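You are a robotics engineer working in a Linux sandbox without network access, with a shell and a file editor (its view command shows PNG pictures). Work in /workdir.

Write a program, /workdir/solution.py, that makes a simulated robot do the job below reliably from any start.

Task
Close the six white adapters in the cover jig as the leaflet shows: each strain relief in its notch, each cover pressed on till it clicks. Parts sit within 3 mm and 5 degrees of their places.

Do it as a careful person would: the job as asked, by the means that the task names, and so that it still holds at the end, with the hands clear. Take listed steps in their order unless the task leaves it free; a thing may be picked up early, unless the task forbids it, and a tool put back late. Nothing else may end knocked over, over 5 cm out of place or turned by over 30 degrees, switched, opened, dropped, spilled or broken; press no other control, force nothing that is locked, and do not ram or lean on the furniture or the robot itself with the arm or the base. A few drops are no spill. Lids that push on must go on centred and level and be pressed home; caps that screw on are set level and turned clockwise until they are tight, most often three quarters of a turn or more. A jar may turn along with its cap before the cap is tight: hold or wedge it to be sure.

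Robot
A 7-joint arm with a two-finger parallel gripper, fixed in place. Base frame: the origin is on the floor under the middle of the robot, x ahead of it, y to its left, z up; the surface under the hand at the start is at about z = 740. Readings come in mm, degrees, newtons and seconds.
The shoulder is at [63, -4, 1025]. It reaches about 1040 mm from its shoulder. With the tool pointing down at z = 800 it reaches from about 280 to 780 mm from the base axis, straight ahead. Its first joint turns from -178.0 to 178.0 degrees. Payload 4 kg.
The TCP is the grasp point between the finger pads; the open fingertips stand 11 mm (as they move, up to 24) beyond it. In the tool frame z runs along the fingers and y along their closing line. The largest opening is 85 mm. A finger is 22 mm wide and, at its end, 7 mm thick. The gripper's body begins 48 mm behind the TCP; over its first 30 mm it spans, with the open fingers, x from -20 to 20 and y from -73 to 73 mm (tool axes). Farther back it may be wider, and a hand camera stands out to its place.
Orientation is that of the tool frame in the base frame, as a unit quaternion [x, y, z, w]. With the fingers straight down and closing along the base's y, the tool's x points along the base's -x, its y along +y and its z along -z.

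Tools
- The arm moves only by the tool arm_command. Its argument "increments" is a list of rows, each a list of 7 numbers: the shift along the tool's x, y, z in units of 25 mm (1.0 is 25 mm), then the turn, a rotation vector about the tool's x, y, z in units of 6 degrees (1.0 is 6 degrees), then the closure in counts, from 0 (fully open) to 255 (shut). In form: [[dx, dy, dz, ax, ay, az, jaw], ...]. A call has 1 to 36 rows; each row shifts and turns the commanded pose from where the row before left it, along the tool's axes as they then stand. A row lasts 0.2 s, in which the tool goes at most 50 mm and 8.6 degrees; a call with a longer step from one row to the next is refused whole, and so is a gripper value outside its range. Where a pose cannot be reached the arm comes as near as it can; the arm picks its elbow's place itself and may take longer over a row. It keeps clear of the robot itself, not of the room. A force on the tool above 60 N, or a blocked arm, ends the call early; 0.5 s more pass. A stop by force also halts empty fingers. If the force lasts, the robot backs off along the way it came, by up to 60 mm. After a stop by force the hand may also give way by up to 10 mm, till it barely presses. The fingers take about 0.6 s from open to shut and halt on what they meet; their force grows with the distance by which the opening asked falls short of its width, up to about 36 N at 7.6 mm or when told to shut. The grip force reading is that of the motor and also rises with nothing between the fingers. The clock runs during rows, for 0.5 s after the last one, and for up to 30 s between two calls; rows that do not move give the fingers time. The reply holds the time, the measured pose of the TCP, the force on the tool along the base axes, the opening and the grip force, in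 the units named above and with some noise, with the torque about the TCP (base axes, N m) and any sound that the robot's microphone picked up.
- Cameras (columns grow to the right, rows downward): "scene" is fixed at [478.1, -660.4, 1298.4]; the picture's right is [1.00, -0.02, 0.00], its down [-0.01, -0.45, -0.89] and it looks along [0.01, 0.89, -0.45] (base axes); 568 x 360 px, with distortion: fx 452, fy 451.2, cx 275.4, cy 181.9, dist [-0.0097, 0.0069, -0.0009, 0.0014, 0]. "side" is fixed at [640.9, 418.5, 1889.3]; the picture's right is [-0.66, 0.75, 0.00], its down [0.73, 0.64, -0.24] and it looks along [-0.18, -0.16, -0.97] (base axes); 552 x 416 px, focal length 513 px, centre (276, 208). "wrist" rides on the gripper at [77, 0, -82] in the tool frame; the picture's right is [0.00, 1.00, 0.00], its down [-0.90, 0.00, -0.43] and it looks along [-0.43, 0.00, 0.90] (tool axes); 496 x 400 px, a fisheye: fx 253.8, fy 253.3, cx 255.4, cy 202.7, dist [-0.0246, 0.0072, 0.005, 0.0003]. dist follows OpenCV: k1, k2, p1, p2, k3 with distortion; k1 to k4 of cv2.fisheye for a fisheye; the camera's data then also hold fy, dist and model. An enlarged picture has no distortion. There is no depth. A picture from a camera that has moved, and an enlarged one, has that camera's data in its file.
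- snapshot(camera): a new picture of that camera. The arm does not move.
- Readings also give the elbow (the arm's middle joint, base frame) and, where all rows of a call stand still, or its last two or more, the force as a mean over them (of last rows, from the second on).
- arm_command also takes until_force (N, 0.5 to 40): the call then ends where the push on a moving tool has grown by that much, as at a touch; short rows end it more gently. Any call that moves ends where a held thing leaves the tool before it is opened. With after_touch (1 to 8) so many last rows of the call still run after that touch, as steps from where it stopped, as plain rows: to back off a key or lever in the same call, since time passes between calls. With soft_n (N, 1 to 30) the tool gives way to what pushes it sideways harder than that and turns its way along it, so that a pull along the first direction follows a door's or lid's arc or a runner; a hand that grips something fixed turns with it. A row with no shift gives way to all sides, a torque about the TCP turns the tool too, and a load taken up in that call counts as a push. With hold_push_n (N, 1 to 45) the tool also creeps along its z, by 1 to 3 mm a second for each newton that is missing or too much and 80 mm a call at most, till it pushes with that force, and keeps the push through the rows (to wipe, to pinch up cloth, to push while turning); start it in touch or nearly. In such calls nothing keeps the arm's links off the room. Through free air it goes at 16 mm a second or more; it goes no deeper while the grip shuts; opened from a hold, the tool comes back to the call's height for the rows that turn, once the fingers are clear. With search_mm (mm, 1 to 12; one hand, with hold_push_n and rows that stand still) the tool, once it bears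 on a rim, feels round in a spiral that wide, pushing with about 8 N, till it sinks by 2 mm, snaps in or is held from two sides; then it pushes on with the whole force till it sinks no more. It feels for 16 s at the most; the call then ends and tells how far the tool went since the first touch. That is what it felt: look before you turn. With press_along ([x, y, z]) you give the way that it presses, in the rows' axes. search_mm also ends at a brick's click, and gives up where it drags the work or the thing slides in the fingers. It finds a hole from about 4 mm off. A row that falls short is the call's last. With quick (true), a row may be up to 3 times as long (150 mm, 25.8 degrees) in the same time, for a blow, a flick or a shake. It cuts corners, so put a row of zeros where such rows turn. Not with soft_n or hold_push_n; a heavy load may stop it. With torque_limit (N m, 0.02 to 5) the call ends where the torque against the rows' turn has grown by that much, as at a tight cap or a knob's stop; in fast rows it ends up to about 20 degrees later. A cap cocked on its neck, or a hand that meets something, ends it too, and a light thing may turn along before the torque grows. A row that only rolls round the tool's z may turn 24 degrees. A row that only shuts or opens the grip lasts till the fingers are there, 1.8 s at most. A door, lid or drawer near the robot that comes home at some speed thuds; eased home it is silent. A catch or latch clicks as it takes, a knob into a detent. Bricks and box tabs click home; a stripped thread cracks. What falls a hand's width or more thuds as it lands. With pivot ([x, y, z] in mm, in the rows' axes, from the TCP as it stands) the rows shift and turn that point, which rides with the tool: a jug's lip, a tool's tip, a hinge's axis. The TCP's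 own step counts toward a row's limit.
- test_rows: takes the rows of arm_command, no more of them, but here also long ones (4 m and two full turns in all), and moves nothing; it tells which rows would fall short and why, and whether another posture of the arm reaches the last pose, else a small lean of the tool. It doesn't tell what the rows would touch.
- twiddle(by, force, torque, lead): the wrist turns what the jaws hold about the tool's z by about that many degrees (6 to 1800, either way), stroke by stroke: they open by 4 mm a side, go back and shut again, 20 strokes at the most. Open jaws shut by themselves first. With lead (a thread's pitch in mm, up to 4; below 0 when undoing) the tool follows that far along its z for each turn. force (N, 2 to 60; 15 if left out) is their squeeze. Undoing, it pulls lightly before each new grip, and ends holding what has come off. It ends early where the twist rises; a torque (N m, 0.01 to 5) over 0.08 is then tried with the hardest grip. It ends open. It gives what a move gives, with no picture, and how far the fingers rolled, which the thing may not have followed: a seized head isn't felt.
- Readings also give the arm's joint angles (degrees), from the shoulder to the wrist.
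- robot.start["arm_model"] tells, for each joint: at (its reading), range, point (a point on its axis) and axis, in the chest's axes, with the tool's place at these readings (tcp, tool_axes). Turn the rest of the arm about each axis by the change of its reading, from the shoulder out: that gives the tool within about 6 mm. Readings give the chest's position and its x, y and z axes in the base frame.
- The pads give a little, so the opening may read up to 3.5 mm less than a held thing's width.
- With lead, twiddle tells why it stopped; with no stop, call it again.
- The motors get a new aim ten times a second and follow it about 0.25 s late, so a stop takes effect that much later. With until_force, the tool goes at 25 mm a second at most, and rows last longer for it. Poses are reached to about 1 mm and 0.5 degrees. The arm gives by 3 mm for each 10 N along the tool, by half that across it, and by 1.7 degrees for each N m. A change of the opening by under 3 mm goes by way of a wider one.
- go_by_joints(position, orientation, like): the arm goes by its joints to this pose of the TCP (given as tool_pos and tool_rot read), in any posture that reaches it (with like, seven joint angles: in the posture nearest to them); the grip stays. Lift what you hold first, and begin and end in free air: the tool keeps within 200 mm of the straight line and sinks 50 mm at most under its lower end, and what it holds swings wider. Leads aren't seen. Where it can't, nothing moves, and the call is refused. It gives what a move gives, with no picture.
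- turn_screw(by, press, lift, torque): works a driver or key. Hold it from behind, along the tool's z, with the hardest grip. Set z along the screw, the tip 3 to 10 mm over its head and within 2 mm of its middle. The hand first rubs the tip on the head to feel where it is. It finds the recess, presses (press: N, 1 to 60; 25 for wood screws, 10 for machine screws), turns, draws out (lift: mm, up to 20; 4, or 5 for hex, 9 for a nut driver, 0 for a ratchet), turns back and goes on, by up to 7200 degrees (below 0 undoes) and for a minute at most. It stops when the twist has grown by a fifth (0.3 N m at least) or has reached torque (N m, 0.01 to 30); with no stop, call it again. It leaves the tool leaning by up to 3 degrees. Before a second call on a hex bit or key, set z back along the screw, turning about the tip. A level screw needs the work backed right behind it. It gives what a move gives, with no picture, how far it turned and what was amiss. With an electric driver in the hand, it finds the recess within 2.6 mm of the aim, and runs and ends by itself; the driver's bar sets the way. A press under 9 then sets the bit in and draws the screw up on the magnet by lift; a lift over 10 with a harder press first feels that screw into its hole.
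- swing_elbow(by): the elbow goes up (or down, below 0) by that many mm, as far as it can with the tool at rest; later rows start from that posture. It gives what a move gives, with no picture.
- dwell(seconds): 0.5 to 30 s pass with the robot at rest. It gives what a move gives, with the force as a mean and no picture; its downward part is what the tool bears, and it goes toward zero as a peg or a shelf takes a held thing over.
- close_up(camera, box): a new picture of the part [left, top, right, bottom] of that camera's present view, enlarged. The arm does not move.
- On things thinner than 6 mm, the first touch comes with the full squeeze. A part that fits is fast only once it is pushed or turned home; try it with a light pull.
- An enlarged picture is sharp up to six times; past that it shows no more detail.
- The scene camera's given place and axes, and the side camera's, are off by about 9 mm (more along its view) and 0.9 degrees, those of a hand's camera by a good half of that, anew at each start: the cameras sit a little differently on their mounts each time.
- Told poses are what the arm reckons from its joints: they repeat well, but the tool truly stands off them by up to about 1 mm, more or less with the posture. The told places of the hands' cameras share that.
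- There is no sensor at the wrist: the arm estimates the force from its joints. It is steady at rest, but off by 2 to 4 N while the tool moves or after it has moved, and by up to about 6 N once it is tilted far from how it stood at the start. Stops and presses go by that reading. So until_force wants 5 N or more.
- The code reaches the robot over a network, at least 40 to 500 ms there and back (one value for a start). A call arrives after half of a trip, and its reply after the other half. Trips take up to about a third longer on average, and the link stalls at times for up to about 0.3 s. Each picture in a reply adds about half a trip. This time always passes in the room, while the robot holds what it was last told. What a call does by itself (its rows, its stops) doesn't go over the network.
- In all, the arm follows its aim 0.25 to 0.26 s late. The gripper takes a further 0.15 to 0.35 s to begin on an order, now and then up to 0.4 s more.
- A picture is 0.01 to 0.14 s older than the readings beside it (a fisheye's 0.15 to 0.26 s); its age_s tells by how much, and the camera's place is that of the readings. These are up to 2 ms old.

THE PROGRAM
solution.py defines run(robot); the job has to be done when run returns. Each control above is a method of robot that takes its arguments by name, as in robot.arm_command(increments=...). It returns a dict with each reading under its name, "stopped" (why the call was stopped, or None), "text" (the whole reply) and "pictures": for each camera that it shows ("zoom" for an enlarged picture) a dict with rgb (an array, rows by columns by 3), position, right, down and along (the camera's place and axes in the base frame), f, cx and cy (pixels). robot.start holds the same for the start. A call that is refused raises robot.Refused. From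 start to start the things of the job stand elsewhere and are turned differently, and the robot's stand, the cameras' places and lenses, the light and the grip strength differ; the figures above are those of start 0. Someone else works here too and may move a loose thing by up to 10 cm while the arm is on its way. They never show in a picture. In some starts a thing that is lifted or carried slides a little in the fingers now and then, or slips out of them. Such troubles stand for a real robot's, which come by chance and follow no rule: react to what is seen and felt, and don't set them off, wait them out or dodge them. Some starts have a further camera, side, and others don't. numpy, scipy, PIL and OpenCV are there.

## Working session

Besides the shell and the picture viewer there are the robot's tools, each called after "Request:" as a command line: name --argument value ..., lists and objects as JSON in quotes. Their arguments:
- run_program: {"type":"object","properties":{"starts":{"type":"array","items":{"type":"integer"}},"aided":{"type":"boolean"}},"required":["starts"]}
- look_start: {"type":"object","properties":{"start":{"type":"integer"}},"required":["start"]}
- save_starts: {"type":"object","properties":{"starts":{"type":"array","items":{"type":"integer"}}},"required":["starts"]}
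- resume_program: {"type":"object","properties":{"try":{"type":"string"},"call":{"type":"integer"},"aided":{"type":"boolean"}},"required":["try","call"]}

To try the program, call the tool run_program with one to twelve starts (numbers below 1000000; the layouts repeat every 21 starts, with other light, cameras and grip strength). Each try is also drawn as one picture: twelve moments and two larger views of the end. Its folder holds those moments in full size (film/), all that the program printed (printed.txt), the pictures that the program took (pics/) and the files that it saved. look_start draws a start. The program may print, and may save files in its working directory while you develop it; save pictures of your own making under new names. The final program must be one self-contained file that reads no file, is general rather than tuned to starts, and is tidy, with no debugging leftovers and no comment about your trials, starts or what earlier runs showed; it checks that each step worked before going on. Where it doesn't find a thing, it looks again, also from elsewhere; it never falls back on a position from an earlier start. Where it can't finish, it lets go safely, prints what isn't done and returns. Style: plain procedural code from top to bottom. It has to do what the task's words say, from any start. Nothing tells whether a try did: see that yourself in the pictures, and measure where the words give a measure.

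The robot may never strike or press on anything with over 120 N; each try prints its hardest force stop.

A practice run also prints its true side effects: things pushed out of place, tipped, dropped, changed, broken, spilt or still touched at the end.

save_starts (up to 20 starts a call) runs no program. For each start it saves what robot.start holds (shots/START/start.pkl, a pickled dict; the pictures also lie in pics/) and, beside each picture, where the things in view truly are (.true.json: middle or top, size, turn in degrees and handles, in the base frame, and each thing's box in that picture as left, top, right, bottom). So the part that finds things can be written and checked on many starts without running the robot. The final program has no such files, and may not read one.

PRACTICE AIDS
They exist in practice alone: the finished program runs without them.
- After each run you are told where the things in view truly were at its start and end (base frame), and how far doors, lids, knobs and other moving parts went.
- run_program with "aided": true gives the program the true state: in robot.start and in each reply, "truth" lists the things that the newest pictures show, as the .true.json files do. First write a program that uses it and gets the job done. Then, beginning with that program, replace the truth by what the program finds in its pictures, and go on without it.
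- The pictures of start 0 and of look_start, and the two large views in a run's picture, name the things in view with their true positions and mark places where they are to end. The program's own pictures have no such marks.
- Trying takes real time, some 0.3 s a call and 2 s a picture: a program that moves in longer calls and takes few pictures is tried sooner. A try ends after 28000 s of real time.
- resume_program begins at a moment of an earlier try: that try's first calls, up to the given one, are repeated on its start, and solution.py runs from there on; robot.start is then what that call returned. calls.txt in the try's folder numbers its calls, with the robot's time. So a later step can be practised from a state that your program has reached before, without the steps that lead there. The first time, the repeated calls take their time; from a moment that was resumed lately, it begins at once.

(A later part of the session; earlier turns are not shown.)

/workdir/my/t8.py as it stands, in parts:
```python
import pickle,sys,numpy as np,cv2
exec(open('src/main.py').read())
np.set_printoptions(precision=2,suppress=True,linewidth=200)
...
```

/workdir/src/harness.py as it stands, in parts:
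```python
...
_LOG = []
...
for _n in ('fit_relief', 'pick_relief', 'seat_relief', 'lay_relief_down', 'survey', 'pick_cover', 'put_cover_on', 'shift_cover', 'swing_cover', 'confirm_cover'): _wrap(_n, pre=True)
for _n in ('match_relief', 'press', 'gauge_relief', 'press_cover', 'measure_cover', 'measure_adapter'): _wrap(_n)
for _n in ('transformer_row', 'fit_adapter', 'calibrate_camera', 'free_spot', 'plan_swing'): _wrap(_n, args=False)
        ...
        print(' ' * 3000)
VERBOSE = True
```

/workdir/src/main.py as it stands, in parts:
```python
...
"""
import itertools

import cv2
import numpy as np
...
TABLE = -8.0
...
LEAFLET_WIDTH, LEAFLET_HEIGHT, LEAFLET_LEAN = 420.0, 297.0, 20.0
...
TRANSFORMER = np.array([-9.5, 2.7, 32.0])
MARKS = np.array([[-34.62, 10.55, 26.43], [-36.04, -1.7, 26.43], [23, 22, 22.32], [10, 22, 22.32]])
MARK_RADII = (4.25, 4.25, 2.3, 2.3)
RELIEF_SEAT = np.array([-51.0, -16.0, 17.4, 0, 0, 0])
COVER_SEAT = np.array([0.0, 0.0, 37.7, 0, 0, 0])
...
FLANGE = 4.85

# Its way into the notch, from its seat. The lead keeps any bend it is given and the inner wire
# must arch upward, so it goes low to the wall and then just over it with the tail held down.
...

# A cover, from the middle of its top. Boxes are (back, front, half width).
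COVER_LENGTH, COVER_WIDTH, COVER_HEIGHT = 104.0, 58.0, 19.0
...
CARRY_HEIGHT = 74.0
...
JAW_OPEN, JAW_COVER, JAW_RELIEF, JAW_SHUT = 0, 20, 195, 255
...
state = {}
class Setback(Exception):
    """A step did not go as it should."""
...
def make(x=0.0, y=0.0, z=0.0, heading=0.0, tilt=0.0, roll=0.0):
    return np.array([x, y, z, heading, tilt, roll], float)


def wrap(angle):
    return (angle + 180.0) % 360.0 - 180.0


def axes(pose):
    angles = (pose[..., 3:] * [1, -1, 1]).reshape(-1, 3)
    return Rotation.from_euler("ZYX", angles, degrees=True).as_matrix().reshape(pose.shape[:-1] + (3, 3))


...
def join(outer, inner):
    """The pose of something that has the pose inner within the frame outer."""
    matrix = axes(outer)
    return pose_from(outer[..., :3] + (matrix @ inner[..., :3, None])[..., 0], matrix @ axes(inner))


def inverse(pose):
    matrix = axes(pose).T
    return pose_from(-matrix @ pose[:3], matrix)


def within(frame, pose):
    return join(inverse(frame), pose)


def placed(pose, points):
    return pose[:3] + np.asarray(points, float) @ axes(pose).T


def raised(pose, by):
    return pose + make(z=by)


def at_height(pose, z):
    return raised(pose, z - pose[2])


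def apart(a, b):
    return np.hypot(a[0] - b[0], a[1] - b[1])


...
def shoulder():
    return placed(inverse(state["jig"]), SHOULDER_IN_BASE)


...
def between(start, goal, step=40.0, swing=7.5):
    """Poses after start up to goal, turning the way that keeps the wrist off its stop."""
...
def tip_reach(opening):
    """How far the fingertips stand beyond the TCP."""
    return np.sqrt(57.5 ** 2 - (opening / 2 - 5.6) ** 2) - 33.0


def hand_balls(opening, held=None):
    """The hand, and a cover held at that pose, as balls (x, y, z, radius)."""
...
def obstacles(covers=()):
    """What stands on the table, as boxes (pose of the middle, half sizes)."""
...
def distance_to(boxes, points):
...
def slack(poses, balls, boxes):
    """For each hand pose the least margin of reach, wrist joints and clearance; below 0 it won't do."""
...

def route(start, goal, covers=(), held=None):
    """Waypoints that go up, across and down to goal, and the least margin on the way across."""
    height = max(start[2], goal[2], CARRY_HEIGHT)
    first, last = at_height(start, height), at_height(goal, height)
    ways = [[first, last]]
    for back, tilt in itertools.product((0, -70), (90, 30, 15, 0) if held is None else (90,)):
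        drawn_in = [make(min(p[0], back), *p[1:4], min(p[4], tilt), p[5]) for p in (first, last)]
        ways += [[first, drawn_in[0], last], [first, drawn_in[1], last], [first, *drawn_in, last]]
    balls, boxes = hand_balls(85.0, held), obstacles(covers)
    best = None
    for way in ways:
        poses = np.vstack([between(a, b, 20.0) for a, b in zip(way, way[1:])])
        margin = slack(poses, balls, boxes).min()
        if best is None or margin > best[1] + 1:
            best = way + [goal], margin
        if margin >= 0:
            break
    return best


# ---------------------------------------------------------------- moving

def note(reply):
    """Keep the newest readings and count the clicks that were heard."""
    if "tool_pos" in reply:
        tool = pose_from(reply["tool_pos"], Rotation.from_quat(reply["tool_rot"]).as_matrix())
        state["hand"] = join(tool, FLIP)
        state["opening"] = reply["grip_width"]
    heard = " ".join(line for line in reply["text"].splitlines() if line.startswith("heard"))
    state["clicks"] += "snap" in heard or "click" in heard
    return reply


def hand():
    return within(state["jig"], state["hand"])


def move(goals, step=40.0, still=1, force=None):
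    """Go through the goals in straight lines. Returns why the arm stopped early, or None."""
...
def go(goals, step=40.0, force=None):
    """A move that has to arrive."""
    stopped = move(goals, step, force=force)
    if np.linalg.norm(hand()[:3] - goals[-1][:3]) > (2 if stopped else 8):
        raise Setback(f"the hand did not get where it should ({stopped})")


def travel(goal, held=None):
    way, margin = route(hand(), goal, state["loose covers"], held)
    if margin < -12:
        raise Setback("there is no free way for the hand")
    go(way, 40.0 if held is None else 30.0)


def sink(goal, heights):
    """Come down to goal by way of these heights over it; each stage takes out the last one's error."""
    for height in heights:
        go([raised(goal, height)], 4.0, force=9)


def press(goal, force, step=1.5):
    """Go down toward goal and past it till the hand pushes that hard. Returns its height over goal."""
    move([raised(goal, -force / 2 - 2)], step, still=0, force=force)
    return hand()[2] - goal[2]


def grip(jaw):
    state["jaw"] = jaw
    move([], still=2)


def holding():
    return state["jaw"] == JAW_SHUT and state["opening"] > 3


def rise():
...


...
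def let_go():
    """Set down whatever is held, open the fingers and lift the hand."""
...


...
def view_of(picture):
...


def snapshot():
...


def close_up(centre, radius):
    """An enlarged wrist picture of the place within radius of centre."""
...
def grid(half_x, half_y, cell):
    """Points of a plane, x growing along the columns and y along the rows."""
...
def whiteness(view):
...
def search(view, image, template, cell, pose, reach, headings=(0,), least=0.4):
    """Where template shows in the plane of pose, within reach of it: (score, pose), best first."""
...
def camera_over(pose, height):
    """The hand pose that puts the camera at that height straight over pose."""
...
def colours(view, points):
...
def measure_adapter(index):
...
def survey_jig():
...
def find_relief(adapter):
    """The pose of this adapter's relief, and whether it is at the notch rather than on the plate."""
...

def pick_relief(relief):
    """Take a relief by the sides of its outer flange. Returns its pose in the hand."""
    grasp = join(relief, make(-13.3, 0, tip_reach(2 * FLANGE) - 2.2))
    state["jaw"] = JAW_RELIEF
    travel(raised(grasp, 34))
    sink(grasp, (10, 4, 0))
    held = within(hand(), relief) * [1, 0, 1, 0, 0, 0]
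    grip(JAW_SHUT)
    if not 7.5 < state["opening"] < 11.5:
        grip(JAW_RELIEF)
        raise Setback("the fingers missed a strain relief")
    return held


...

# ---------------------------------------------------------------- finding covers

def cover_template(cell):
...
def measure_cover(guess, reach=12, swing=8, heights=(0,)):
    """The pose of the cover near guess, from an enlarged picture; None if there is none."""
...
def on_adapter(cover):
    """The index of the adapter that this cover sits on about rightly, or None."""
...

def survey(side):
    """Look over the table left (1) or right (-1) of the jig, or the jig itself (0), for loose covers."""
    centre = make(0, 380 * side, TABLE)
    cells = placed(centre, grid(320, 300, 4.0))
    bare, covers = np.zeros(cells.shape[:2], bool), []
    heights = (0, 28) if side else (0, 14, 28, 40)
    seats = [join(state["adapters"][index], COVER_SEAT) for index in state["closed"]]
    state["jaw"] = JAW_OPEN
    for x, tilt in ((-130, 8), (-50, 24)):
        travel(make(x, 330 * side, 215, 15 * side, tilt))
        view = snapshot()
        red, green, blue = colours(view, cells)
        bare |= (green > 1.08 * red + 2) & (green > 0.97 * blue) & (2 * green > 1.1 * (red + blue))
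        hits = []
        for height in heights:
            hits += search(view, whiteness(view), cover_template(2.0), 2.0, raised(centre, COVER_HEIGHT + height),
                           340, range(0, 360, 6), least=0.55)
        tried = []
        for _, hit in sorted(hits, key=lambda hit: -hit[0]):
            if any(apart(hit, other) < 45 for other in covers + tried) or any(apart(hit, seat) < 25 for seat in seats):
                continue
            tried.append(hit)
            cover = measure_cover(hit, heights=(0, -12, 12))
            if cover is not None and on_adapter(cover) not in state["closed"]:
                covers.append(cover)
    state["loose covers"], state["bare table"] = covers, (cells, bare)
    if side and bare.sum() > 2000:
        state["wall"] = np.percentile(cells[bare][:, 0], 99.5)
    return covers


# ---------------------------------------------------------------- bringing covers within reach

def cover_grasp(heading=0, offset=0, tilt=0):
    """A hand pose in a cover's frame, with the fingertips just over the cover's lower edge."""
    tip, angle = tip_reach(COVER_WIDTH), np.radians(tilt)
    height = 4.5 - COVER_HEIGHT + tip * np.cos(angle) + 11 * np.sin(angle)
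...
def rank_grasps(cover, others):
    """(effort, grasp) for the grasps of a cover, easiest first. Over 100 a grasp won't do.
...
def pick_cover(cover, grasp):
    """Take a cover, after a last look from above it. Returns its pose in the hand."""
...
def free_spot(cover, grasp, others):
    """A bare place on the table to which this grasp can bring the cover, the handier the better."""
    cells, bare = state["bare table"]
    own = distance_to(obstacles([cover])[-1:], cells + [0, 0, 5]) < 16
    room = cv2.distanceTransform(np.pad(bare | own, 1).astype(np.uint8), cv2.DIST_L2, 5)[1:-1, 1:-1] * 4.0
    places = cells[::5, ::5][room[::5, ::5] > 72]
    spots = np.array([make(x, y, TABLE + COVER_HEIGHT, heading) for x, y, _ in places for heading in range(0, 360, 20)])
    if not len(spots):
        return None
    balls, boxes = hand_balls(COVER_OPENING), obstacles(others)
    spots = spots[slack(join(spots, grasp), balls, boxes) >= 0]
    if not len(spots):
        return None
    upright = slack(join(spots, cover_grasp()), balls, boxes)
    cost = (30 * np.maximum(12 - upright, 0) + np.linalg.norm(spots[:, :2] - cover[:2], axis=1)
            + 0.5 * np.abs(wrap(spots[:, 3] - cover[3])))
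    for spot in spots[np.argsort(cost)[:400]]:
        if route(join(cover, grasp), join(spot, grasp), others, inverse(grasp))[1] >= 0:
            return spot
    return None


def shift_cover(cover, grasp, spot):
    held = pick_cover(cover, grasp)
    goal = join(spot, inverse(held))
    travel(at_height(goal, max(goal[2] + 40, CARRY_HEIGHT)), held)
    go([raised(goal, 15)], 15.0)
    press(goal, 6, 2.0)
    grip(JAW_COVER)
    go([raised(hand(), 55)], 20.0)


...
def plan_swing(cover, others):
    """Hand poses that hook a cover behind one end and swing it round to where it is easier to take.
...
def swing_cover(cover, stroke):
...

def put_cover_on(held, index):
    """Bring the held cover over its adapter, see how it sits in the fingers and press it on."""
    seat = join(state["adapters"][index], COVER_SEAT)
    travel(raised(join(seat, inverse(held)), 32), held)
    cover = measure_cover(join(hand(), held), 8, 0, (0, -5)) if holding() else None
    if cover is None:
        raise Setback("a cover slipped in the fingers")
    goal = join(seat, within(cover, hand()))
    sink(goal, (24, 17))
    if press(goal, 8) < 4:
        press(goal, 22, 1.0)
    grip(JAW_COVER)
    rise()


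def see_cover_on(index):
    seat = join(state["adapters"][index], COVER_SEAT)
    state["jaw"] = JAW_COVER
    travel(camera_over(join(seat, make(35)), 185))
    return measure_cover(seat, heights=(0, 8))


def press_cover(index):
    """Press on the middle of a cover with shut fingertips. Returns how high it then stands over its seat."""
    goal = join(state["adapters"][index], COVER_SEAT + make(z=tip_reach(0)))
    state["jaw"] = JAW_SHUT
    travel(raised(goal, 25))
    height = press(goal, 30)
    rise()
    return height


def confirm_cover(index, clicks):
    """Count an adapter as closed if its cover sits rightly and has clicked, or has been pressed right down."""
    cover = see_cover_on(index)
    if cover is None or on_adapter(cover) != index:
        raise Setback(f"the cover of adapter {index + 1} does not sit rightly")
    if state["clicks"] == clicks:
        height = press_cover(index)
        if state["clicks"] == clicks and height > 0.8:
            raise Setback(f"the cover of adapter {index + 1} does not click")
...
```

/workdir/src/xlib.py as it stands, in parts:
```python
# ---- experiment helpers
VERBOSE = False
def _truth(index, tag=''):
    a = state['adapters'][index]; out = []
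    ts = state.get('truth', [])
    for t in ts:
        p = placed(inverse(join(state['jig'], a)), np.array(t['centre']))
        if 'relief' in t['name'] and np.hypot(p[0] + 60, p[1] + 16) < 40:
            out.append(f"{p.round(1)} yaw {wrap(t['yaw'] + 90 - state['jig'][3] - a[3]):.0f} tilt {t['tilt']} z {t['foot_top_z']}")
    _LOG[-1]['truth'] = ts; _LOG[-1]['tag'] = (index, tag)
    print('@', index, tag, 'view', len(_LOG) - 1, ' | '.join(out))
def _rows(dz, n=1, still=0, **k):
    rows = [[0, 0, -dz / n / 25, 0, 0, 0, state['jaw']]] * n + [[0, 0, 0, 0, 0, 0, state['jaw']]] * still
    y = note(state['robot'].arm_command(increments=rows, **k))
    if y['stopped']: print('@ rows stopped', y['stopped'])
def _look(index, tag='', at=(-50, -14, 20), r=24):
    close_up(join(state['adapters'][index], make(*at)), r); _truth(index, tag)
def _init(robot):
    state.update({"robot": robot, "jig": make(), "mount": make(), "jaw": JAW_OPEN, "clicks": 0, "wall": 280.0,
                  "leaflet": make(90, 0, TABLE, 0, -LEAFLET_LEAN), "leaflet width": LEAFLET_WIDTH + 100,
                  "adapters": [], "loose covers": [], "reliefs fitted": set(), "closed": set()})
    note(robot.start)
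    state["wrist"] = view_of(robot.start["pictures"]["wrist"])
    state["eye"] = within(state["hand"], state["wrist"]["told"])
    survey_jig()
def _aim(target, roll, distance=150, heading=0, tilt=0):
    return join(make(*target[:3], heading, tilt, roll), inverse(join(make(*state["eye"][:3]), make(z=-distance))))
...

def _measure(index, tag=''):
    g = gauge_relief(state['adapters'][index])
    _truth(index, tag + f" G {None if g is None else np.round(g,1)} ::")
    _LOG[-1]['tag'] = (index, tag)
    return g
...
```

View /workdir/my/a.png

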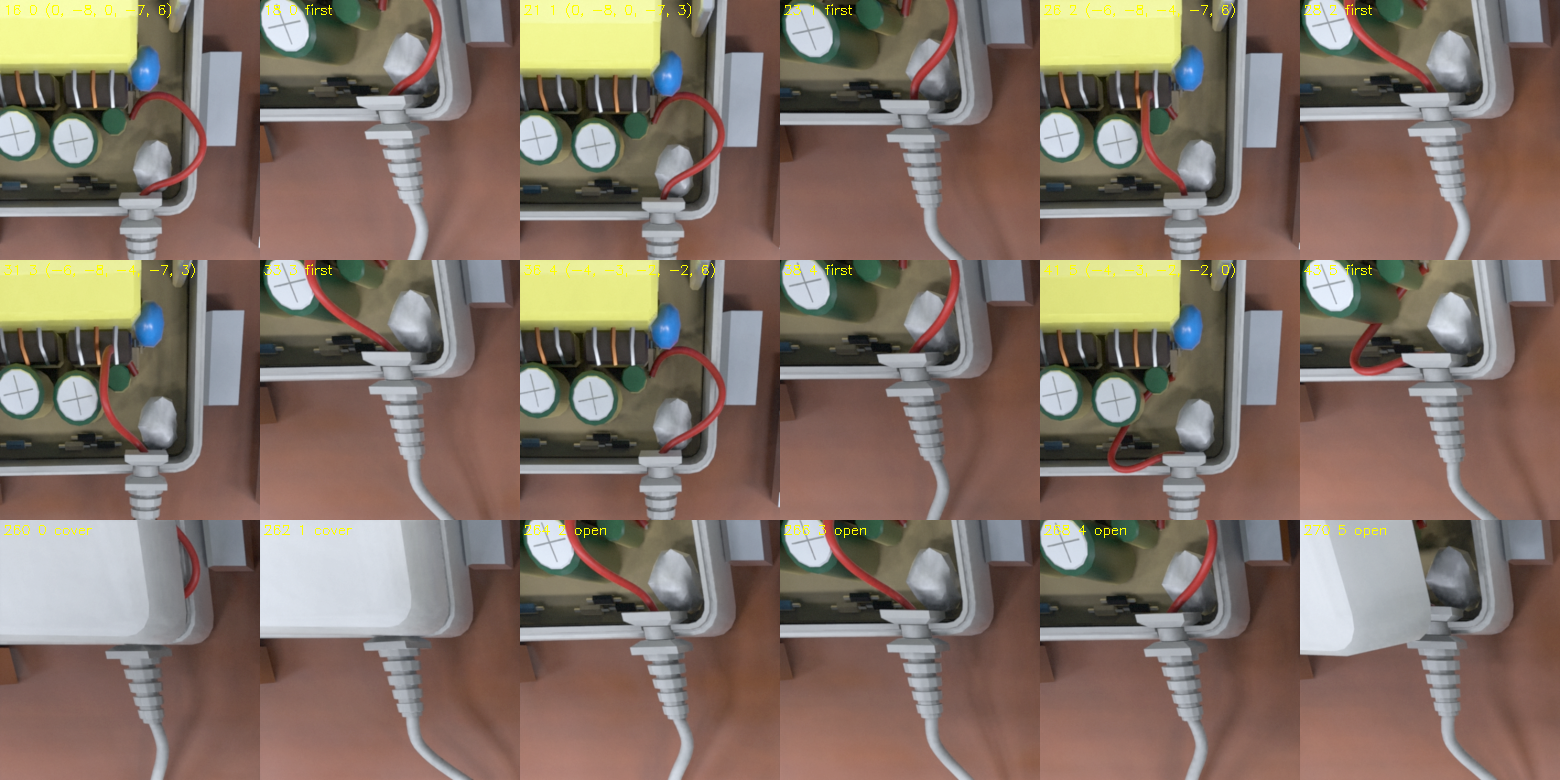

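```bash
cd /workdir; sed -n '170,176p;270,280p' runs/026_start3/calls.txt; grep -n -A12 'put_cover_on.*t=436' runs/026_start3/printed.txt | cut -c1-200; grep -c . runs/026_start3/printed.txt; python3 - <<'EOF'
import pickle
L=pickle.load(open('runs/026_start3/log.pkl','rb'))
print([(v['n'],v['call'],v['who'][-3:-1]) for v in L if 168<=v['call']<=180 or 190<=v['call']<=204 or 270<=v['call']<=283])
EOF
```

```text
170 271.6 s close_up
171 273.4 s arm_command
172 275.0 s arm_command
173 278.7 s arm_command
174 282.3 s arm_command
175 283.8 s arm_command
176 285.2 s arm_command
270 434.8 s arm_command
271 436.9 s arm_command
272 444.0 s arm_command
273 444.2 s close_up
274 445.8 s arm_command
275 447.2 s arm_command
276 451.1 s arm_command
277 454.8 s arm_command
278 456.4 s arm_command
279 458.1 s arm_command
280 459.7 s arm_command
152:== put_cover_on ([0.13 -0 -5.11 0.19 -0.36 -0], 5) t=436.9 call 271
153-measure_cover ([-3.24 -216.9 69.88 -0.14 -0.02 0.23], 8, 0, (0, -5)) -> [-1.6 -217.19 69.18 -0.11 0.04 0.33]
154-   !! 276 ['heard: snap']
155-press ([-5.82 -215.47 43.63 -0.28 0.31 -0.1], 8) -> 0.55
156-press ([-5.82 -215.47 43.63 -0.28 0.31 -0.1], 22, 1) -> 0.35
157-   !! 278 ['heard: pop']
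158-== confirm_cover (5, 2) t=458.1 call 279
159-measure_cover ([-4.03 -215.78 37.84 -0.06 -0 0]) -> None
160-Setback: the cover of adapter 6 does not sit rightly
161-== survey (-1) t=461.2 call 282
162-measure_cover ([-13.11 -390.14 11 -72 -0 0]) -> [-12.51 -390.72 11.62 -74.18 0 -0]
163-measure_cover ([18.12 -219.21 39 -6 -0 0]) -> [10.31 -227.44 56.81 -4.08 0.18 -4.89]
164-measure_cover ([204.31 -423.61 11 -42 -0 0]) -> [206.39 -424.57 10.97 -42.51 -0 -0]
425
[(51, 170, ['put_cover_on', 'measure_cover']), (52, 178, ['see_cover_on', 'measure_cover']), (53, 180, ['attempt', 'survey']), (59, 193, ['put_cover_on', 'measure_cover']), (60, 201, ['see_cover_on', 'measure_cover']), (88, 273, ['put_cover_on', 'measure_cover']), (89, 281, ['see_cover_on', 'measure_cover'])]
```

View /workdir/runs/026_start3/film.png

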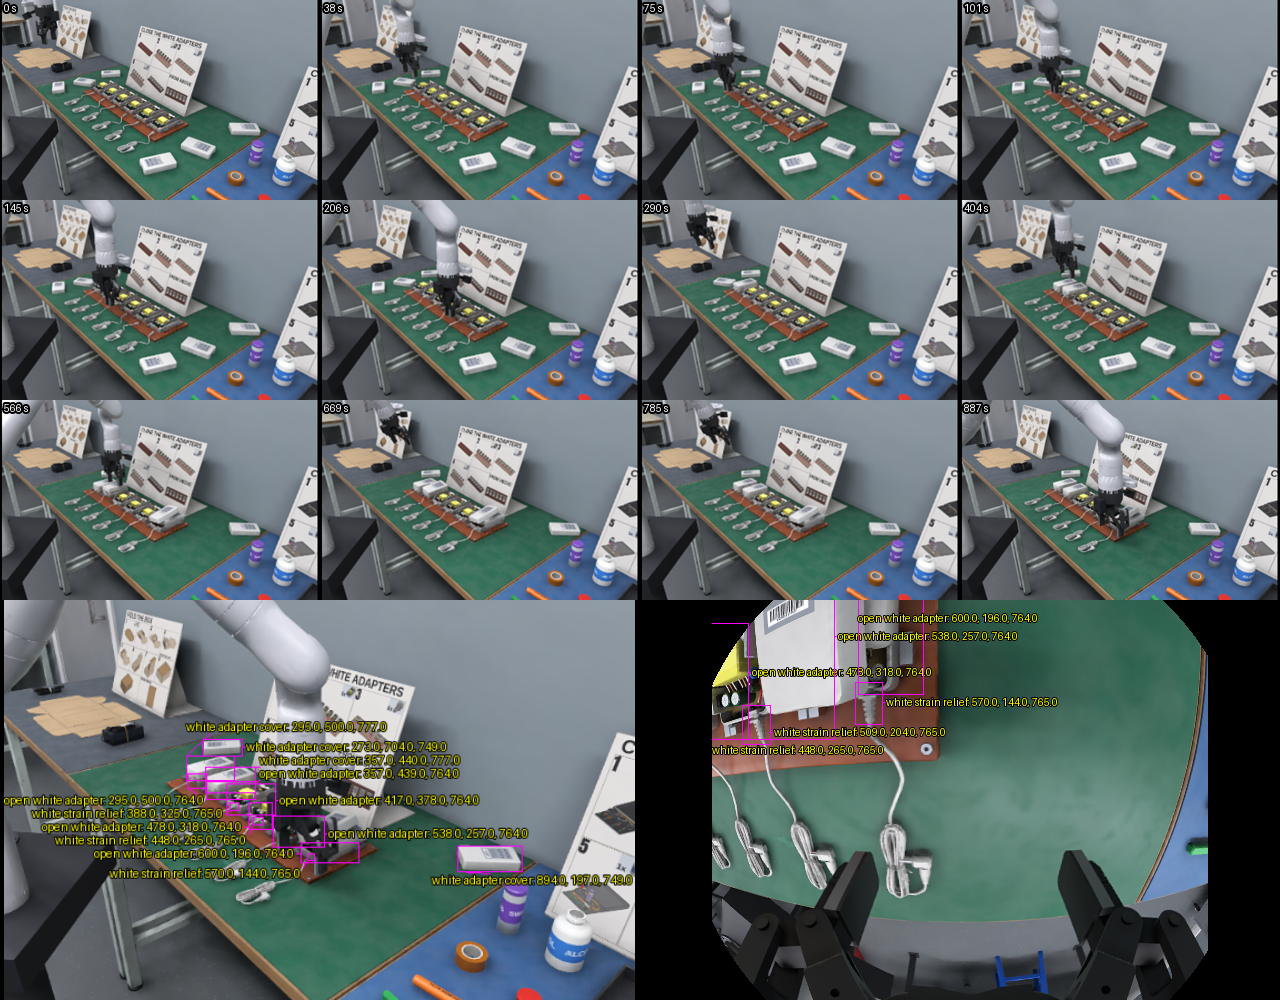

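```bash
cd /workdir; python3 - <<'EOF'
s=open('src/main.py').read()
def swap(a,b,new):
    global s
    i=s.index(a); j=s.index(b,i) if b else len(s)
    s=s[:i]+new+s[j:]
def rep(a,b):
    global s
    assert s.count(a)==1,(a,s.count(a))
    s=s.replace(a,b)
rep('import itertools\n','import itertools\nimport re\n')
rep('[[-34.62, 10.55, 26.43], [-36.04, -1.7, 26.43], [23, 22, 22.32], [10, 22, 22.32]]','[[-34.62, 10.55, 25.4], [-36.04, -1.7, 25.4], [23, 22, 21.3], [10, 22, 21.3]]')
rep('RELIEF_SEAT = np.array([-51.0, -16.0, 17.4','RELIEF_SEAT = np.array([-51.0, -16.3, 17.4')
rep('tip_reach(2 * FLANGE) - 2.2','tip_reach(2 * FLANGE) - 2.8')
swap('# Its way into the notch','# A cover, from','''# Its way from beside the wall over it into the notch. The lead keeps any bend it is given,
# and would hold the relief askew if it were lifted any higher.
RELIEF_HOP = np.array([[-7, 0, 8.5, 0, 0, 0], [0, 0, 8.5, 0, 0, 0], [0, 0, 2, 0, 0, 0]], float)

''')
swap('def route','# ---------------------------------------------------------------- moving','''def route(start, goal, covers=(), held=None):
    """Waypoints that go up, across and down to goal, and the least margin on the way across."""
    first, last = (at_height(pose, max(pose[2], CARRY_HEIGHT)) for pose in (start, goal))
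    detours = [[]]
    for height in sorted({first[2], last[2]}, reverse=True):
        level = [at_height(first, height), at_height(last, height)]
        detours.append(level)
        for back, tilt in itertools.product((0, -70), (90, 30, 15, 0) if held is None else (90,)):
            drawn_in = [make(min(p[0], back), *p[1:4], min(p[4], tilt), p[5]) for p in level]
            detours += [drawn_in[:1], drawn_in[1:], drawn_in]
    balls, boxes = hand_balls(85.0 if held is None else COVER_WIDTH, held), obstacles(covers)
    best = None
    for detour in detours:
        way = [first, *detour, last]
        margin = slack(np.vstack([between(a, b, 20.0) for a, b in zip(way, way[1:])]), balls, boxes).min()
        if best is None or margin > best[1] + 1:
            best = way + [goal], margin
        if margin >= 0:
            break
    return best


''')
rep('''    """Keep the newest readings and count the clicks that were heard."""''','''    """Keep the newest readings, and whether the last sound was a latch taking or springing open."""''')
rep('''    state["clicks"] += "snap" in heard or "click" in heard
''','''    for sound in re.findall("snap|click|pop", heard):
        state["latched"] = sound != "pop"
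''')
swap('def pick_relief','# ---------------------------------------------------------------- finding covers','''def pinched_side(adapter):
    """Where the red wire lies over a wall, so that the cover would pinch it: 1 left, -1 right of the notch, else 0."""
    travel(camera_over(join(adapter, make(-50, -27)), 160))
    centre = make(-36, -9, 20)
    points = placed(centre, grid(17, 21, 0.2))
    red, green, _ = colours(close_up(join(adapter, centre), 25), placed(adapter, points))
    beyond = np.abs(points[..., :2]) - [COVER_LENGTH / 2 - 7, COVER_WIDTH / 2 - 7]
    depth = 7 - np.linalg.norm(np.maximum(beyond, 0), axis=-1)
    aside = points[..., 1] - RELIEF_SEAT[1]
    on_wall = (green + 10 < 0.52 * (red + 10)) & (depth > 0.8) & (depth < 3) & (np.abs(aside) > 4)
    return int(np.sign(aside[on_wall].mean())) if on_wall.sum() > 50 else 0


def sits_rightly(error, limit):
    angle = np.degrees(Rotation.from_matrix(axes(error)).magnitude())
    return angle < limit and np.hypot(*error[1:3]) < 2


def pick_relief(relief):
    """Take a relief by the sides of its outer flange. Returns its pose in the hand."""
    grasp = join(relief, make(-13.3, 0, tip_reach(2 * FLANGE) - 2.8))
    state["jaw"] = JAW_RELIEF
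    travel(raised(grasp, 34))
    sink(grasp, (10, 4, 0))
    held = within(hand(), relief) * [1, 0, 1, 0, 0, 0]
    grip(JAW_SHUT)
    if not 6.5 < state["opening"] < 11.5:
        grip(JAW_RELIEF)
        raise Setback("the fingers missed a strain relief")
    return held


def seat_relief(held, adapter, aside):
    """Bring the held relief into its notch; if it catches, lay it down on the plate again.

    It first goes low to the wall, by aside to the right of the notch. That feeds the wire
    through the notch, so that it arches up and to the left inside, clear of the walls.
    """
    seat = join(adapter, RELIEF_SEAT)
    feed = np.array([make(-20, -aside, -8), make(-7.5, -0.7 * aside, -7)])
    goal, way = join(seat, inverse(held)), join(join(seat, np.vstack([feed, RELIEF_HOP])), inverse(held))
    go([raised(hand(), 3), way[0]], 4.0)
    go(way[1:4], 2.0)
    if not holding():
        raise Setback("a strain relief slipped out of the fingers")
    if move(way[4:], 1.0, force=9) or press(goal, 7, 0.7) > 1.5:
        lay_relief_down(held, adapter)
        raise Setback("a strain relief caught on its way into the notch")
    grip(JAW_RELIEF)
    rise()


def lay_relief_down(held, adapter):
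    """Draw the held relief back till its wire is straight, and set it on the plate."""
    way = [join(join(adapter, RELIEF_SEAT + make(x, 0, z)), inverse(held)) for x, z in ((-7, 10), (-21, 4), (-21, -8))]
    go([at_height(hand(), way[0][2]), *way], 3.0)
    let_go()


def fit_relief(index):
    """Seat this adapter's relief, again if need be, till it is seen to sit rightly with its wire clear."""
    aside = 7.0
    for limit in (3.5, 3.5, 4.0, 4.5):
        adapter = measure_adapter(index)
        relief, at_notch = find_relief(adapter)
        if not at_notch:
            seat_relief(pick_relief(relief), adapter, aside)
        error = gauge_relief(adapter)
        if error is None:
            continue
        side = pinched_side(adapter)
        if sits_rightly(error, limit) and not side:
            return state["reliefs fitted"].add(index)
        aside -= 2.5 * side
        lay_relief_down(pick_relief(join(adapter, RELIEF_SEAT + error * [0, 1, 1, 1, 0, 0])), adapter)
    raise Setback(f"the strain relief of adapter {index + 1} does not sit rightly")


''')
swap('def survey(side)','# ---------------------------------------------------------------- bringing','''def survey(side):
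    """Look over the table left (1) or right (-1) of the jig, or the jig itself (0), for loose covers."""
    centre = make(0, 380 * side, TABLE)
    cells = state["table cells"]
    bare, covers = np.zeros(cells.shape[:2], bool), []
    heights = (0, 28) if side else (0, 14, 28, 40)
    seats = [join(state["adapters"][index], COVER_SEAT) for index in state["closed"]]
    state["jaw"] = JAW_OPEN
    for x, tilt in ((-130, 8), (-50, 24)):
        travel(make(x, 330 * side, 215, 15 * side, tilt))
        view = snapshot()
        red, green, blue = colours(view, cells)
        bare |= (green > 1.08 * red + 2) & (green > 0.97 * blue) & (2 * green > 1.1 * (red + blue))
        hits = []
        for height in heights:
            hits += search(view, whiteness(view), cover_template(2.0), 2.0, raised(centre, COVER_HEIGHT + height),
                           340 if side else 280, range(0, 360, 6), least=0.55)
        tried = []
        for _, hit in sorted(hits, key=lambda hit: -hit[0]):
            if any(apart(hit, other) < 45 for other in covers + tried) or any(apart(hit, seat) < 25 for seat in seats):
                continue
            tried.append(hit)
            cover = measure_cover(hit, heights=(0, -12, 12))
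            if cover is not None and on_adapter(cover) not in state["closed"]:
                covers.append(cover)
    elsewhere = [old for old in state["loose covers"] if apart(old, centre) > 280 and all(apart(old, new) > 45 for new in covers)]
    state["loose covers"] = elsewhere + covers
    if side:
        region = cells[..., 1] * side > 80
        state["bare table"][region] = bare[region]
        if bare[region].sum() > 2000:
            state["wall"] = np.percentile(cells[region & bare][:, 0], 99.5)
    return covers


''')
rep('''    cells, bare = state["bare table"]
    own = distance_to(obstacles([cover])[-1:], cells + [0, 0, 5]) < 16
    room = cv2.distanceTransform(np.pad(bare | own, 1)''','''    cells = state["table cells"]
    own = distance_to(obstacles([cover])[-1:], cells + [0, 0, 5]) < 16
    bare = (state["bare table"] | own) & (distance_to(obstacles(others), cells + [0, 0, 5]) > 0)
    room = cv2.distanceTransform(np.pad(bare, 1)''')
rep('''    press(goal, 6, 2.0)
    grip(JAW_COVER)
''','''    press(goal, 6, 2.0)
    grip(JAW_COVER)
    state["loose covers"].append(spot)
''')
swap('def put_cover_on','',  '''def put_cover_on(held, index):
    """Bring the held cover over its adapter, see how it sits in the fingers and press it on."""
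    seat = join(state["adapters"][index], COVER_SEAT)
    travel(raised(join(seat, inverse(held)), 32), held)
    cover = measure_cover(join(hand(), held), 8, 0, (0, -5)) if holding() else None
    if cover is None:
        raise Setback("a cover slipped in the fingers")
    goal = join(seat, within(cover, hand()))
    state["latched"] = False
    state["reliefs fitted"].discard(index)
    sink(goal, (24, 17))
    if press(goal, 8) < 4 and not state["latched"]:
        press(goal, 22, 1.0)
    grip(JAW_COVER)
    rise()


def cover_sits(index):
    seat = join(state["adapters"][index], COVER_SEAT)
    state["jaw"] = JAW_COVER
    travel(camera_over(join(seat, make(35)), 185))
    cover = measure_cover(seat, heights=(0, 8))
    return cover is not None and on_adapter(cover) == index


def press_cover(index):
    """Press on the middle of a cover with shut fingertips."""
    goal = join(state["adapters"][index], COVER_SEAT + make(z=tip_reach(0)))
    state["jaw"] = JAW_SHUT
    travel(raised(goal, 25))
    press(goal, 30)
    rise()


def confirm_cover(index):
    """Count an adapter as closed if its cover has clicked and sits rightly."""
    if not state["latched"] and cover_sits(index):
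        press_cover(index)
    if not state["latched"]:
        raise Setback(f"the cover of adapter {index + 1} does not click")
    state["closed"].add(index)
    state["reliefs fitted"].add(index)
    if not cover_sits(index):
        print(f"The cover of adapter {index + 1} has clicked, but was not seen in its place.")


def vacant_adapters():
    return state["reliefs fitted"] - state["closed"]


def work_on_cover(covers):
    """Do the next thing to the handiest of these covers: fit it, bring it nearer or swing it round."""
    choices = []
    for cover in covers:
        others = [other for other in state["loose covers"] if other is not cover]
        choices.append((rank_grasps(cover, others), cover, others))
    choices.sort(key=lambda choice: choice[0][0][0] + apart(choice[1], shoulder()) / 20)
    for grasps, cover, others in choices:
        if grasps[0][0] == 0 and not lies_on_jig(cover):
            index = min(vacant_adapters(), key=lambda index: apart(state["adapters"][index], cover))
            measure_adapter(index)
            put_cover_on(pick_cover(cover, grasps[0][1]), index)
            return confirm_cover(index)
        for effort, grasp in grasps[:6]:
            spot = free_spot(cover, grasp, others) if effort < 100 else None
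            if spot is not None:
                return shift_cover(cover, grasp, spot)
        stroke = None if lies_on_jig(cover) else plan_swing(cover, others)
        if stroke is not None:
            return swing_cover(cover, stroke)
    raise Setback("no cover can be taken as it lies")


def lies_on_jig(cover):
    return cover[2] > TABLE + COVER_HEIGHT + 5


def clear_jig():
    """Lay any cover that lies loose on the jig back on the table."""
    for _ in range(3):
        strays = [cover for cover in survey(0) if lies_on_jig(cover)]
        if not strays:
            return
        work_on_cover(strays)


# ---------------------------------------------------------------- the job

def attempt(step, *arguments):
    """Run a step; after a setback free the hand and return None."""
    try:
        return step(*arguments) or False
    except (Setback, state["robot"].Refused) as setback:
        print("Setback:", setback)
    try:
        let_go()
    except (Setback, state["robot"].Refused) as setback:
        print("Setback:", setback)
    return None


def fit_all_reliefs():
    for index in list(range(6)) * 3:
        if index not in state["reliefs fitted"]:
            attempt(fit_relief, index)


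def fit_all_covers():
    for side in (1, -1, 0) * 3:
        setbacks = 0
        for _ in range(14):
            covers = attempt(survey, side) if vacant_adapters() and setbacks < 3 else None
            if not covers:
                break
            if attempt(work_on_cover, covers) is None:
                setbacks += 1
                attempt(clear_jig)
                fit_all_reliefs()


def begin(robot):
    cells = grid(320, 680, 4.0) + [0, 0, TABLE]
    state.update({"robot": robot, "jig": make(), "mount": make(), "jaw": JAW_OPEN, "latched": False, "wall": 280.0,
                  "leaflet": make(90, 0, TABLE, 0, -LEAFLET_LEAN), "leaflet width": LEAFLET_WIDTH + 100,
                  "table cells": cells, "bare table": np.zeros(cells.shape[:2], bool),
                  "adapters": [], "loose covers": [], "reliefs fitted": set(), "closed": set()})
    note(robot.start)
    state["wrist"] = view_of(robot.start["pictures"]["wrist"])
    state["eye"] = within(state["hand"], state["wrist"]["told"])


def run(robot):
    begin(robot)
    if any(attempt(survey_jig) is not None for _ in range(3)):
        fit_all_reliefs()
        fit_all_covers()
        for index in sorted(state["closed"]):
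            attempt(gauge_relief, state["adapters"][index])
        attempt(travel, make(-120, 0, 200))
    for index in range(6):
        if index not in state["reliefs fitted"]:
            print(f"Not done: adapter {index + 1} has neither its strain relief nor its cover fitted.")
        elif index not in state["closed"]:
            print(f"Not done: adapter {index + 1} has no cover pressed on.")
    print(f"{len(state['closed'])} of 6 adapters are closed.")
''')
open('src/main.py','w').write(s)

h=open('src/harness.py').read()
h=h.replace("'gauge_relief', ","").replace("VERBOSE = True","""VERBOSE = False
def _truth(index, tag=''):
    a = state['adapters'][index]; out = []
    ts = state.get('truth', [])
    for t in ts:
        p = placed(inverse(join(state['jig'], a)), np.array(t['centre']))
        if 'relief' in t['name'] and np.hypot(p[0] + 60, p[1] + 16) < 40:
            out.append(f"{p.round(1)} yaw {wrap(t['yaw'] + 90 - state['jig'][3] - a[3]):.0f} tilt {t['tilt']}")
    _LOG[-1]['truth'] = ts; _LOG[-1]['tag'] = (index, tag[:6])
    print('@', index, tag, 'view', len(_LOG) - 1, ' | '.join(out))
def _index(adapter): return int(np.argmin([apart(adapter, a) for a in state['adapters']]))
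_gauge, _pinched = gauge_relief, pinched_side
def gauge_relief(adapter):
    g = _gauge(adapter); i = _index(adapter)
    _truth(i, ('cover ' if i in state['closed'] else 'gauge ') + f"{None if g is None else np.round(g, 1)}"); return g
def pinched_side(adapter):
    r = _pinched(adapter); _LOG[-1]['tag'] = (_index(adapter), f'wire {r}')
    if r: print('@', _index(adapter), 'wire', r)
    return r""")
open('src/harness.py','w').write(h)
x=open('src/xlib.py').read()
i=x.index('def _truth'); j=x.index('def _rows'); x=x[:i]+x[j:]
i=x.index('def _init'); j=x.index('def _aim'); x=x[:i]+'def _init(robot):\n    begin(robot); survey_jig()\n'+x[j:x.index('def _measure')]
open('src/xlib.py','w').write(x)
EOF
cat > sum.sh <<'EOF'
#!/bin/bash
# short account of the given run folders
for d in "$@"; do echo "#### $d"; grep -E '^@|Setb|heard|^press.*, (8|22, 1|30)\)|^== (shift|swing|put|lay)|Not done|closed\.|^jig|Error|clicked|!!' $d/printed.txt | sed -E 's/^press \(\[[^]]*\], /press /; s/^== put_cover_on \(\[[^]]*\], /== put /; s/^== lay_relief_down .* t=/== lay t=/' | cut -c1-${W:-150}; done
EOF
chmod +x sum.sh; cat src/main.py src/harness.py > solution.py; python3 -m py_compile solution.py; python3 -m pyflakes src/main.py 2>&1 | head
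```

```text
python3.13: No module named pyflakes
```

Request:
run_program --starts '[3,8]' --aided true

```text
start 3: the program crashed; ended at 621 s after 386 calls; force stops 0; side effects: none; picture: runs/027_start3/film.png
truly, at the start (base frame, mm): open white adapter middle [295.0, 500.0, 764.0], turned -45.0 degrees; open white adapter middle [356.0, 439.0, 764.0], turned -45.0 degrees; open white adapter middle [416.0, 378.0, 764.0], turned -45.0 degrees; open white adapter middle [477.0, 317.0, 764.0], turned -45.0 degrees; open white adapter middle [538.0, 257.0, 764.0], turned -45.0 degrees; open white adapter middle [599.0, 196.0, 764.0], turned -45.0 degrees; white strain relief middle [247.0, 437.0, 753.0], turned -57.0 degrees; white strain relief middle [312.0, 372.0, 753.0], turned -35.0 degrees; white strain relief middle [369.0, 314.0, 753.0], turned -53.0 degrees; white strain relief middle [434.0, 249.0, 753.0], turned -31.0 degrees; white strain relief middle [491.0, 193.0, 753.0], turned -55.0 degrees; white strain relief middle [555.0, 129.0, 753.0], turned -36.0 degrees; white adapter cover middle [60.0, 494.0, 749.0], turned 22.0 degrees; white adapter cover middle [167.0, 572.0, 749.0], turned 77.0 degrees; white adapter cover middle [273.0, 704.0, 749.0], turned 104.0 degrees; white adapter cover middle [894.0, 197.0, 749.0], turned -87.0 degrees
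truly, at the end (base frame, mm): open white adapter middle [295.0, 499.0, 764.0], turned -45.0 degrees; open white adapter middle [356.0, 439.0, 764.0], turned -44.0 degrees; open white adapter middle [417.0, 378.0, 764.0], turned -45.0 degrees; open white adapter middle [478.0, 307.0, 770.0], turned -58.0 degrees; open white adapter middle [539.0, 256.0, 764.0], turned -45.0 degrees; open white adapter middle [599.0, 195.0, 764.0], turned -44.0 degrees; white strain relief middle [266.0, 447.0, 765.0], turned -43.0 degrees; white strain relief middle [327.0, 386.0, 765.0], turned -46.0 degrees; white strain relief middle [387.0, 326.0, 765.0], turned -43.0 degrees; white strain relief middle [435.0, 260.0, 776.0], turned -41.0 degrees; white strain relief middle [509.0, 204.0, 765.0], turned -44.0 degrees; white strain relief middle [570.0, 143.0, 765.0], turned -45.0 degrees; white adapter cover middle [295.0, 499.0, 776.0], turned -44.0 degrees; white adapter cover middle [356.0, 439.0, 776.0], turned -44.0 degrees; white adapter cover middle [417.0, 378.0, 776.0], turned -45.0 degrees; white adapter cover middle [894.0, 197.0, 749.0], turned -87.0 degrees
                                                                                                                                                                                                                                                                                                                                                                                                                                                                                                                                                                                                                                                                                                                                                                                                                                                                                                                                                                                                                                                                                                                                                                                                                                                                   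                                                                                                                                                                                                                                                                                                                                                                                                                                                                                                                                                                                                    
Traceback (most recent call last):
  File "solution.py", line 1151, in run
    try: _run(robot)
         ~~~~^^^^^^^
  File "solution.py", line 1097, in run
    attempt(gauge_relief, state["adapters"][index])
    ~~~~~~~^^^^^^^^^^^^^^^^^^^^^^^^^^^^^^^^^^^^^^^^
  File "solution.py", line 1051, in attempt
    return step(*arguments) or False
           ^^^^^^^^^^^^^^^^^^^^^^^^^
ValueError: The truth value of an array with more than one element is ambiguous. Use a.any() or a.all()

start 8: the program crashed; ended at 688 s after 443 calls; force stops 0; side effects: none; picture: runs/027_start8/film.png
truly, at the start (base frame, mm): open white adapter middle [330.0, 465.0, 764.0], turned -45.0 degrees; open white adapter middle [391.0, 404.0, 764.0], turned -45.0 degrees; open white adapter middle [452.0, 343.0, 764.0], turned -45.0 degrees; open white adapter middle [513.0, 282.0, 764.0], turned -45.0 degrees; open white adapter middle [573.0, 221.0, 764.0], turned -45.0 degrees; open white adapter middle [634.0, 161.0, 764.0], turned -45.0 degrees; white strain relief middle [282.0, 401.0, 753.0], turned -57.0 degrees; white strain relief middle [347.0, 336.0, 753.0], turned -35.0 degrees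; white strain relief middle [405.0, 279.0, 753.0], turned -53.0 degrees; white strain relief middle [470.0, 214.0, 753.0], turned -31.0 degrees; white strain relief middle [526.0, 158.0, 753.0], turned -55.0 degrees; white strain relief middle [590.0, 93.0, 753.0], turned -36.0 degrees; white adapter cover middle [95.0, 444.0, 749.0], turned -107.0 degrees; white adapter cover middle [189.0, 536.0, 749.0], turned 80.0 degrees; white adapter cover middle [280.0, 634.0, 749.0], turned -107.0 degrees; white adapter cover middle [867.0, 202.0, 749.0], turned -41.0 degrees
truly, at the end (base frame, mm): open white adapter middle [330.0, 465.0, 764.0], turned -45.0 degrees; open white adapter middle [390.0, 404.0, 764.0], turned -46.0 degrees; open white adapter middle [452.0, 343.0, 764.0], turned -45.0 degrees; open white adapter middle [513.0, 282.0, 764.0], turned -46.0 degrees; open white adapter middle [574.0, 222.0, 764.0], turned -45.0 degrees; open white adapter middle [634.0, 161.0, 764.0], turned -46.0 degrees; white strain relief middle [301.0, 412.0, 766.0], turned -43.0 degrees; white strain relief middle [360.0, 351.0, 765.0], turned -44.0 degrees; white strain relief middle [422.0, 291.0, 765.0], turned -44.0 degrees; white strain relief middle [470.0, 218.0, 759.0], turned -46.0 degrees; white strain relief middle [545.0, 169.0, 765.0], turned -43.0 degrees; white strain relief middle [604.0, 109.0, 765.0], turned -46.0 degrees; white adapter cover middle [330.0, 465.0, 776.0], turned -45.0 degrees; white adapter cover middle [390.0, 404.0, 776.0], turned -46.0 degrees; white adapter cover middle [452.0, 343.0, 776.0], turned -45.0 degrees; white adapter cover middle [654.0, 4.0, 749.0], turned -45.0 degrees
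                                                                                                                                                                                                                                                                                                                                                                                                                                                                                                                                                                                                                                                                                                                                                                                                                                                                                                                                                                                                                                                                                                                                                                                                                                                                                                                                                                                                                                                                                                                                                                                                                                                                                                                                                                                                                                                                       
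Traceback (most recent call last):
  File "solution.py", line 1151, in run
    try: _run(robot)
         ~~~~^^^^^^^
  File "solution.py", line 1097, in run
    attempt(gauge_relief, state["adapters"][index])
    ~~~~~~~^^^^^^^^^^^^^^^^^^^^^^^^^^^^^^^^^^^^^^^^
  File "solution.py", line 1051, in attempt
    return step(*arguments) or False
           ^^^^^^^^^^^^^^^^^^^^^^^^^
ValueError: The truth value of an array with more than one element is ambiguous. Use a.any() or a.all()
```

```bash
cd /workdir; ./sum.sh runs/027*
```

```text
#### runs/027_start3
@ 0 gauge [-0.  -1.1  0.  -0.3  0.2 -1.5] view 17 [-58.1 -16.9  16.6] yaw 0 tilt 1
@ 1 gauge [ 0.1 -1.1  0.8 -0.1  0.7 -0. ] view 22 [-57.9 -17.   16.6] yaw 0 tilt 1
@ 2 gauge [ 0.2 -0.5  0.5  1.3  1.4 -0.8] view 27 [-58.6 -16.7  16.7] yaw 1 tilt 2
== lay t=159.0 call 98
Setback: a strain relief caught on its way into the notch
@ 4 gauge [ 0.  -0.8  0.4  1.4  0.9 -1.4] view 34 [-58.5 -16.4  16.4] yaw 2 tilt 2
@ 5 gauge [-0.2 -1.2  0.3  0.3  0.   0.4] view 39 [-59.  -17.4  16.3] yaw 0 tilt 0
@ 3 gauge [-0.  -1.   0.4 -0.3 -3.9  1.1] view 44 [-59.  -16.7  17.7] yaw 0 tilt 5
@ 3 wire 1
== lay t=278.2 call 171
== lay t=311.1 call 188
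Setback: the hand did not get where it should (None)
Setback: adapter 4 was not found in its place
== put 0) t=346.0 call 214
   !! 219 ['heard: snap']
press 8) -> -0.391
== put 1) t=382.4 call 237
   !! 242 ['heard: snap']
press 8) -> 0.0654
== shift_cover ([124.12 373.53 9.87 149.47 -0 0], [1.33 -0 6.36 180 8 0], [100 360 11 140 0 0]) t=405.2 call 252
== put 2) t=448.5 call 276
   !! 281 ['heard: snap']
press 8) -> -0.648
Setback: the fingers did not close squarely on a cover
Setback: the hand did not get where it should (None)
Setback: adapter 4 was not found in its place
Setback: adapter 4 was not found in its place
Setback: adapter 4 was not found in its place
== put 5) t=559.2 call 349
   !! 354 ['heard: snap']
press 8) -> -0.439
== put 4) t=599.9 call 373
   !! 378 ['heard: snap']
press 8) -> -0.473
@ 0 cover [ 0.6  0.7  0.9  2.4  1.2 -6.1] view 122 [-57.6 -15.4  16.7] yaw 2 tilt 5
jig [449.49 351.93 748.43 44.86 -0 0] leaflet [105 2 -8 -1.5 -20 0] wall 276.0 mount [-0.69 -0.04 8.85 0.38 -0.2 -0] real 890 cpu 28 pics 123
ValueError: The truth value of an array with more than one element is ambiguous. Use a.any() or a.all()
#### runs/027_start8
@ 0 gauge [ 0.6  0.2  0.5 -1.1  0.1  1.4] view 17 [-57.  -16.8  16.4] yaw -1 tilt 0
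@ 1 gauge [-0.8  1.1  0.5  0.8  0.3  1. ] view 22 [-59.2 -16.4  16.2] yaw 1 tilt 0
@ 2 gauge [ 0.5  0.6  0.6 -0.6  0.   1.4] view 27 [-58.2 -16.6  16.4] yaw -1 tilt 0
@ 3 gauge [ 0.1  0.2  0.4 -0.1  0.7  1.5] view 32 [-57.9 -17.1  16.3] yaw 0 tilt 1
@ 4 gauge [ 0.9  0.1  0.6 -0.3 -0.1  1.4] view 37 [-57.5 -16.3  16.2] yaw 0 tilt 0
@ 5 gauge [ 0.1  1.   0.7 -0.4  0.7  1.2] view 42 [-57.8 -16.2  16.3] yaw -1 tilt 1
Setback: a cover is no longer where it was
== put 0) t=266.8 call 179
   !! 184 ['heard: snap']
press 8) -> -0.536
== put 1) t=299.7 call 202
   !! 207 ['heard: snap']
press 8) -> -0.233
== put 2) t=334.1 call 224
   !! 229 ['heard: snap']
press 8) -> 0.215
== put 5) t=376.2 call 253
   !! 258 ['heard: snap']
press 8) -> 0.262
== shift_cover ([-8.52 -400.26 10.58 148.51 -0 -0], [0 0 5.02 180 -0 0], [0 -400 11 180 0 0]) t=396.4 call 269
== put 4) t=439.4 call 295
   !! 300 ['heard: snap']
press 8) -> -0.345
== shift_cover ([191.14 -351.12 10.18 3.74 0 0], [-4.47 0 7.9 0 28 0], [40 -360 11 0 0 0]) t=461.5 call 310
== put 3) t=502.7 call 335
press 8) -> 1.34
press 22, 1) -> 0.843
Setback: the cover of adapter 4 does not click
== shift_cover ([1.35 -44.34 38.73 -0.41 -2.36 0.07], [0 0 5.02 0 -0 0], [-100 -340 11 0 0 0]) t=528.2 call 351
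@ 3 gauge [  1.2  -0.1   1.6  -0.  -19.6   1.8] view 126 [-56.5 -17.1  19.3] yaw 0 tilt 19
== lay t=574.9 call 381
== lay t=606.7 call 398
Setback: a strain relief caught on its way into the notch
== lay t=639.3 call 416
Setback: a strain relief caught on its way into the notch
== lay t=672.5 call 434
Setback: a strain relief caught on its way into the notch
@ 0 cover [ 0.5  0.1  0.4  1.9  0.  -0.4] view 135 [-57.7 -17.7  17.2] yaw 2 tilt 2
jig [484.21 316.22 748.93 44.94 -0 0] leaflet [123 -14 -8 -1.5 -20 0] wall 276.0 mount [1.76 -6.65 -4.47 -0.49 0.03 -0.28] real 1011 cpu 34 pics 136
ValueError: The truth value of an array with more than one element is ambiguous. Use a.any() or a.all()
```

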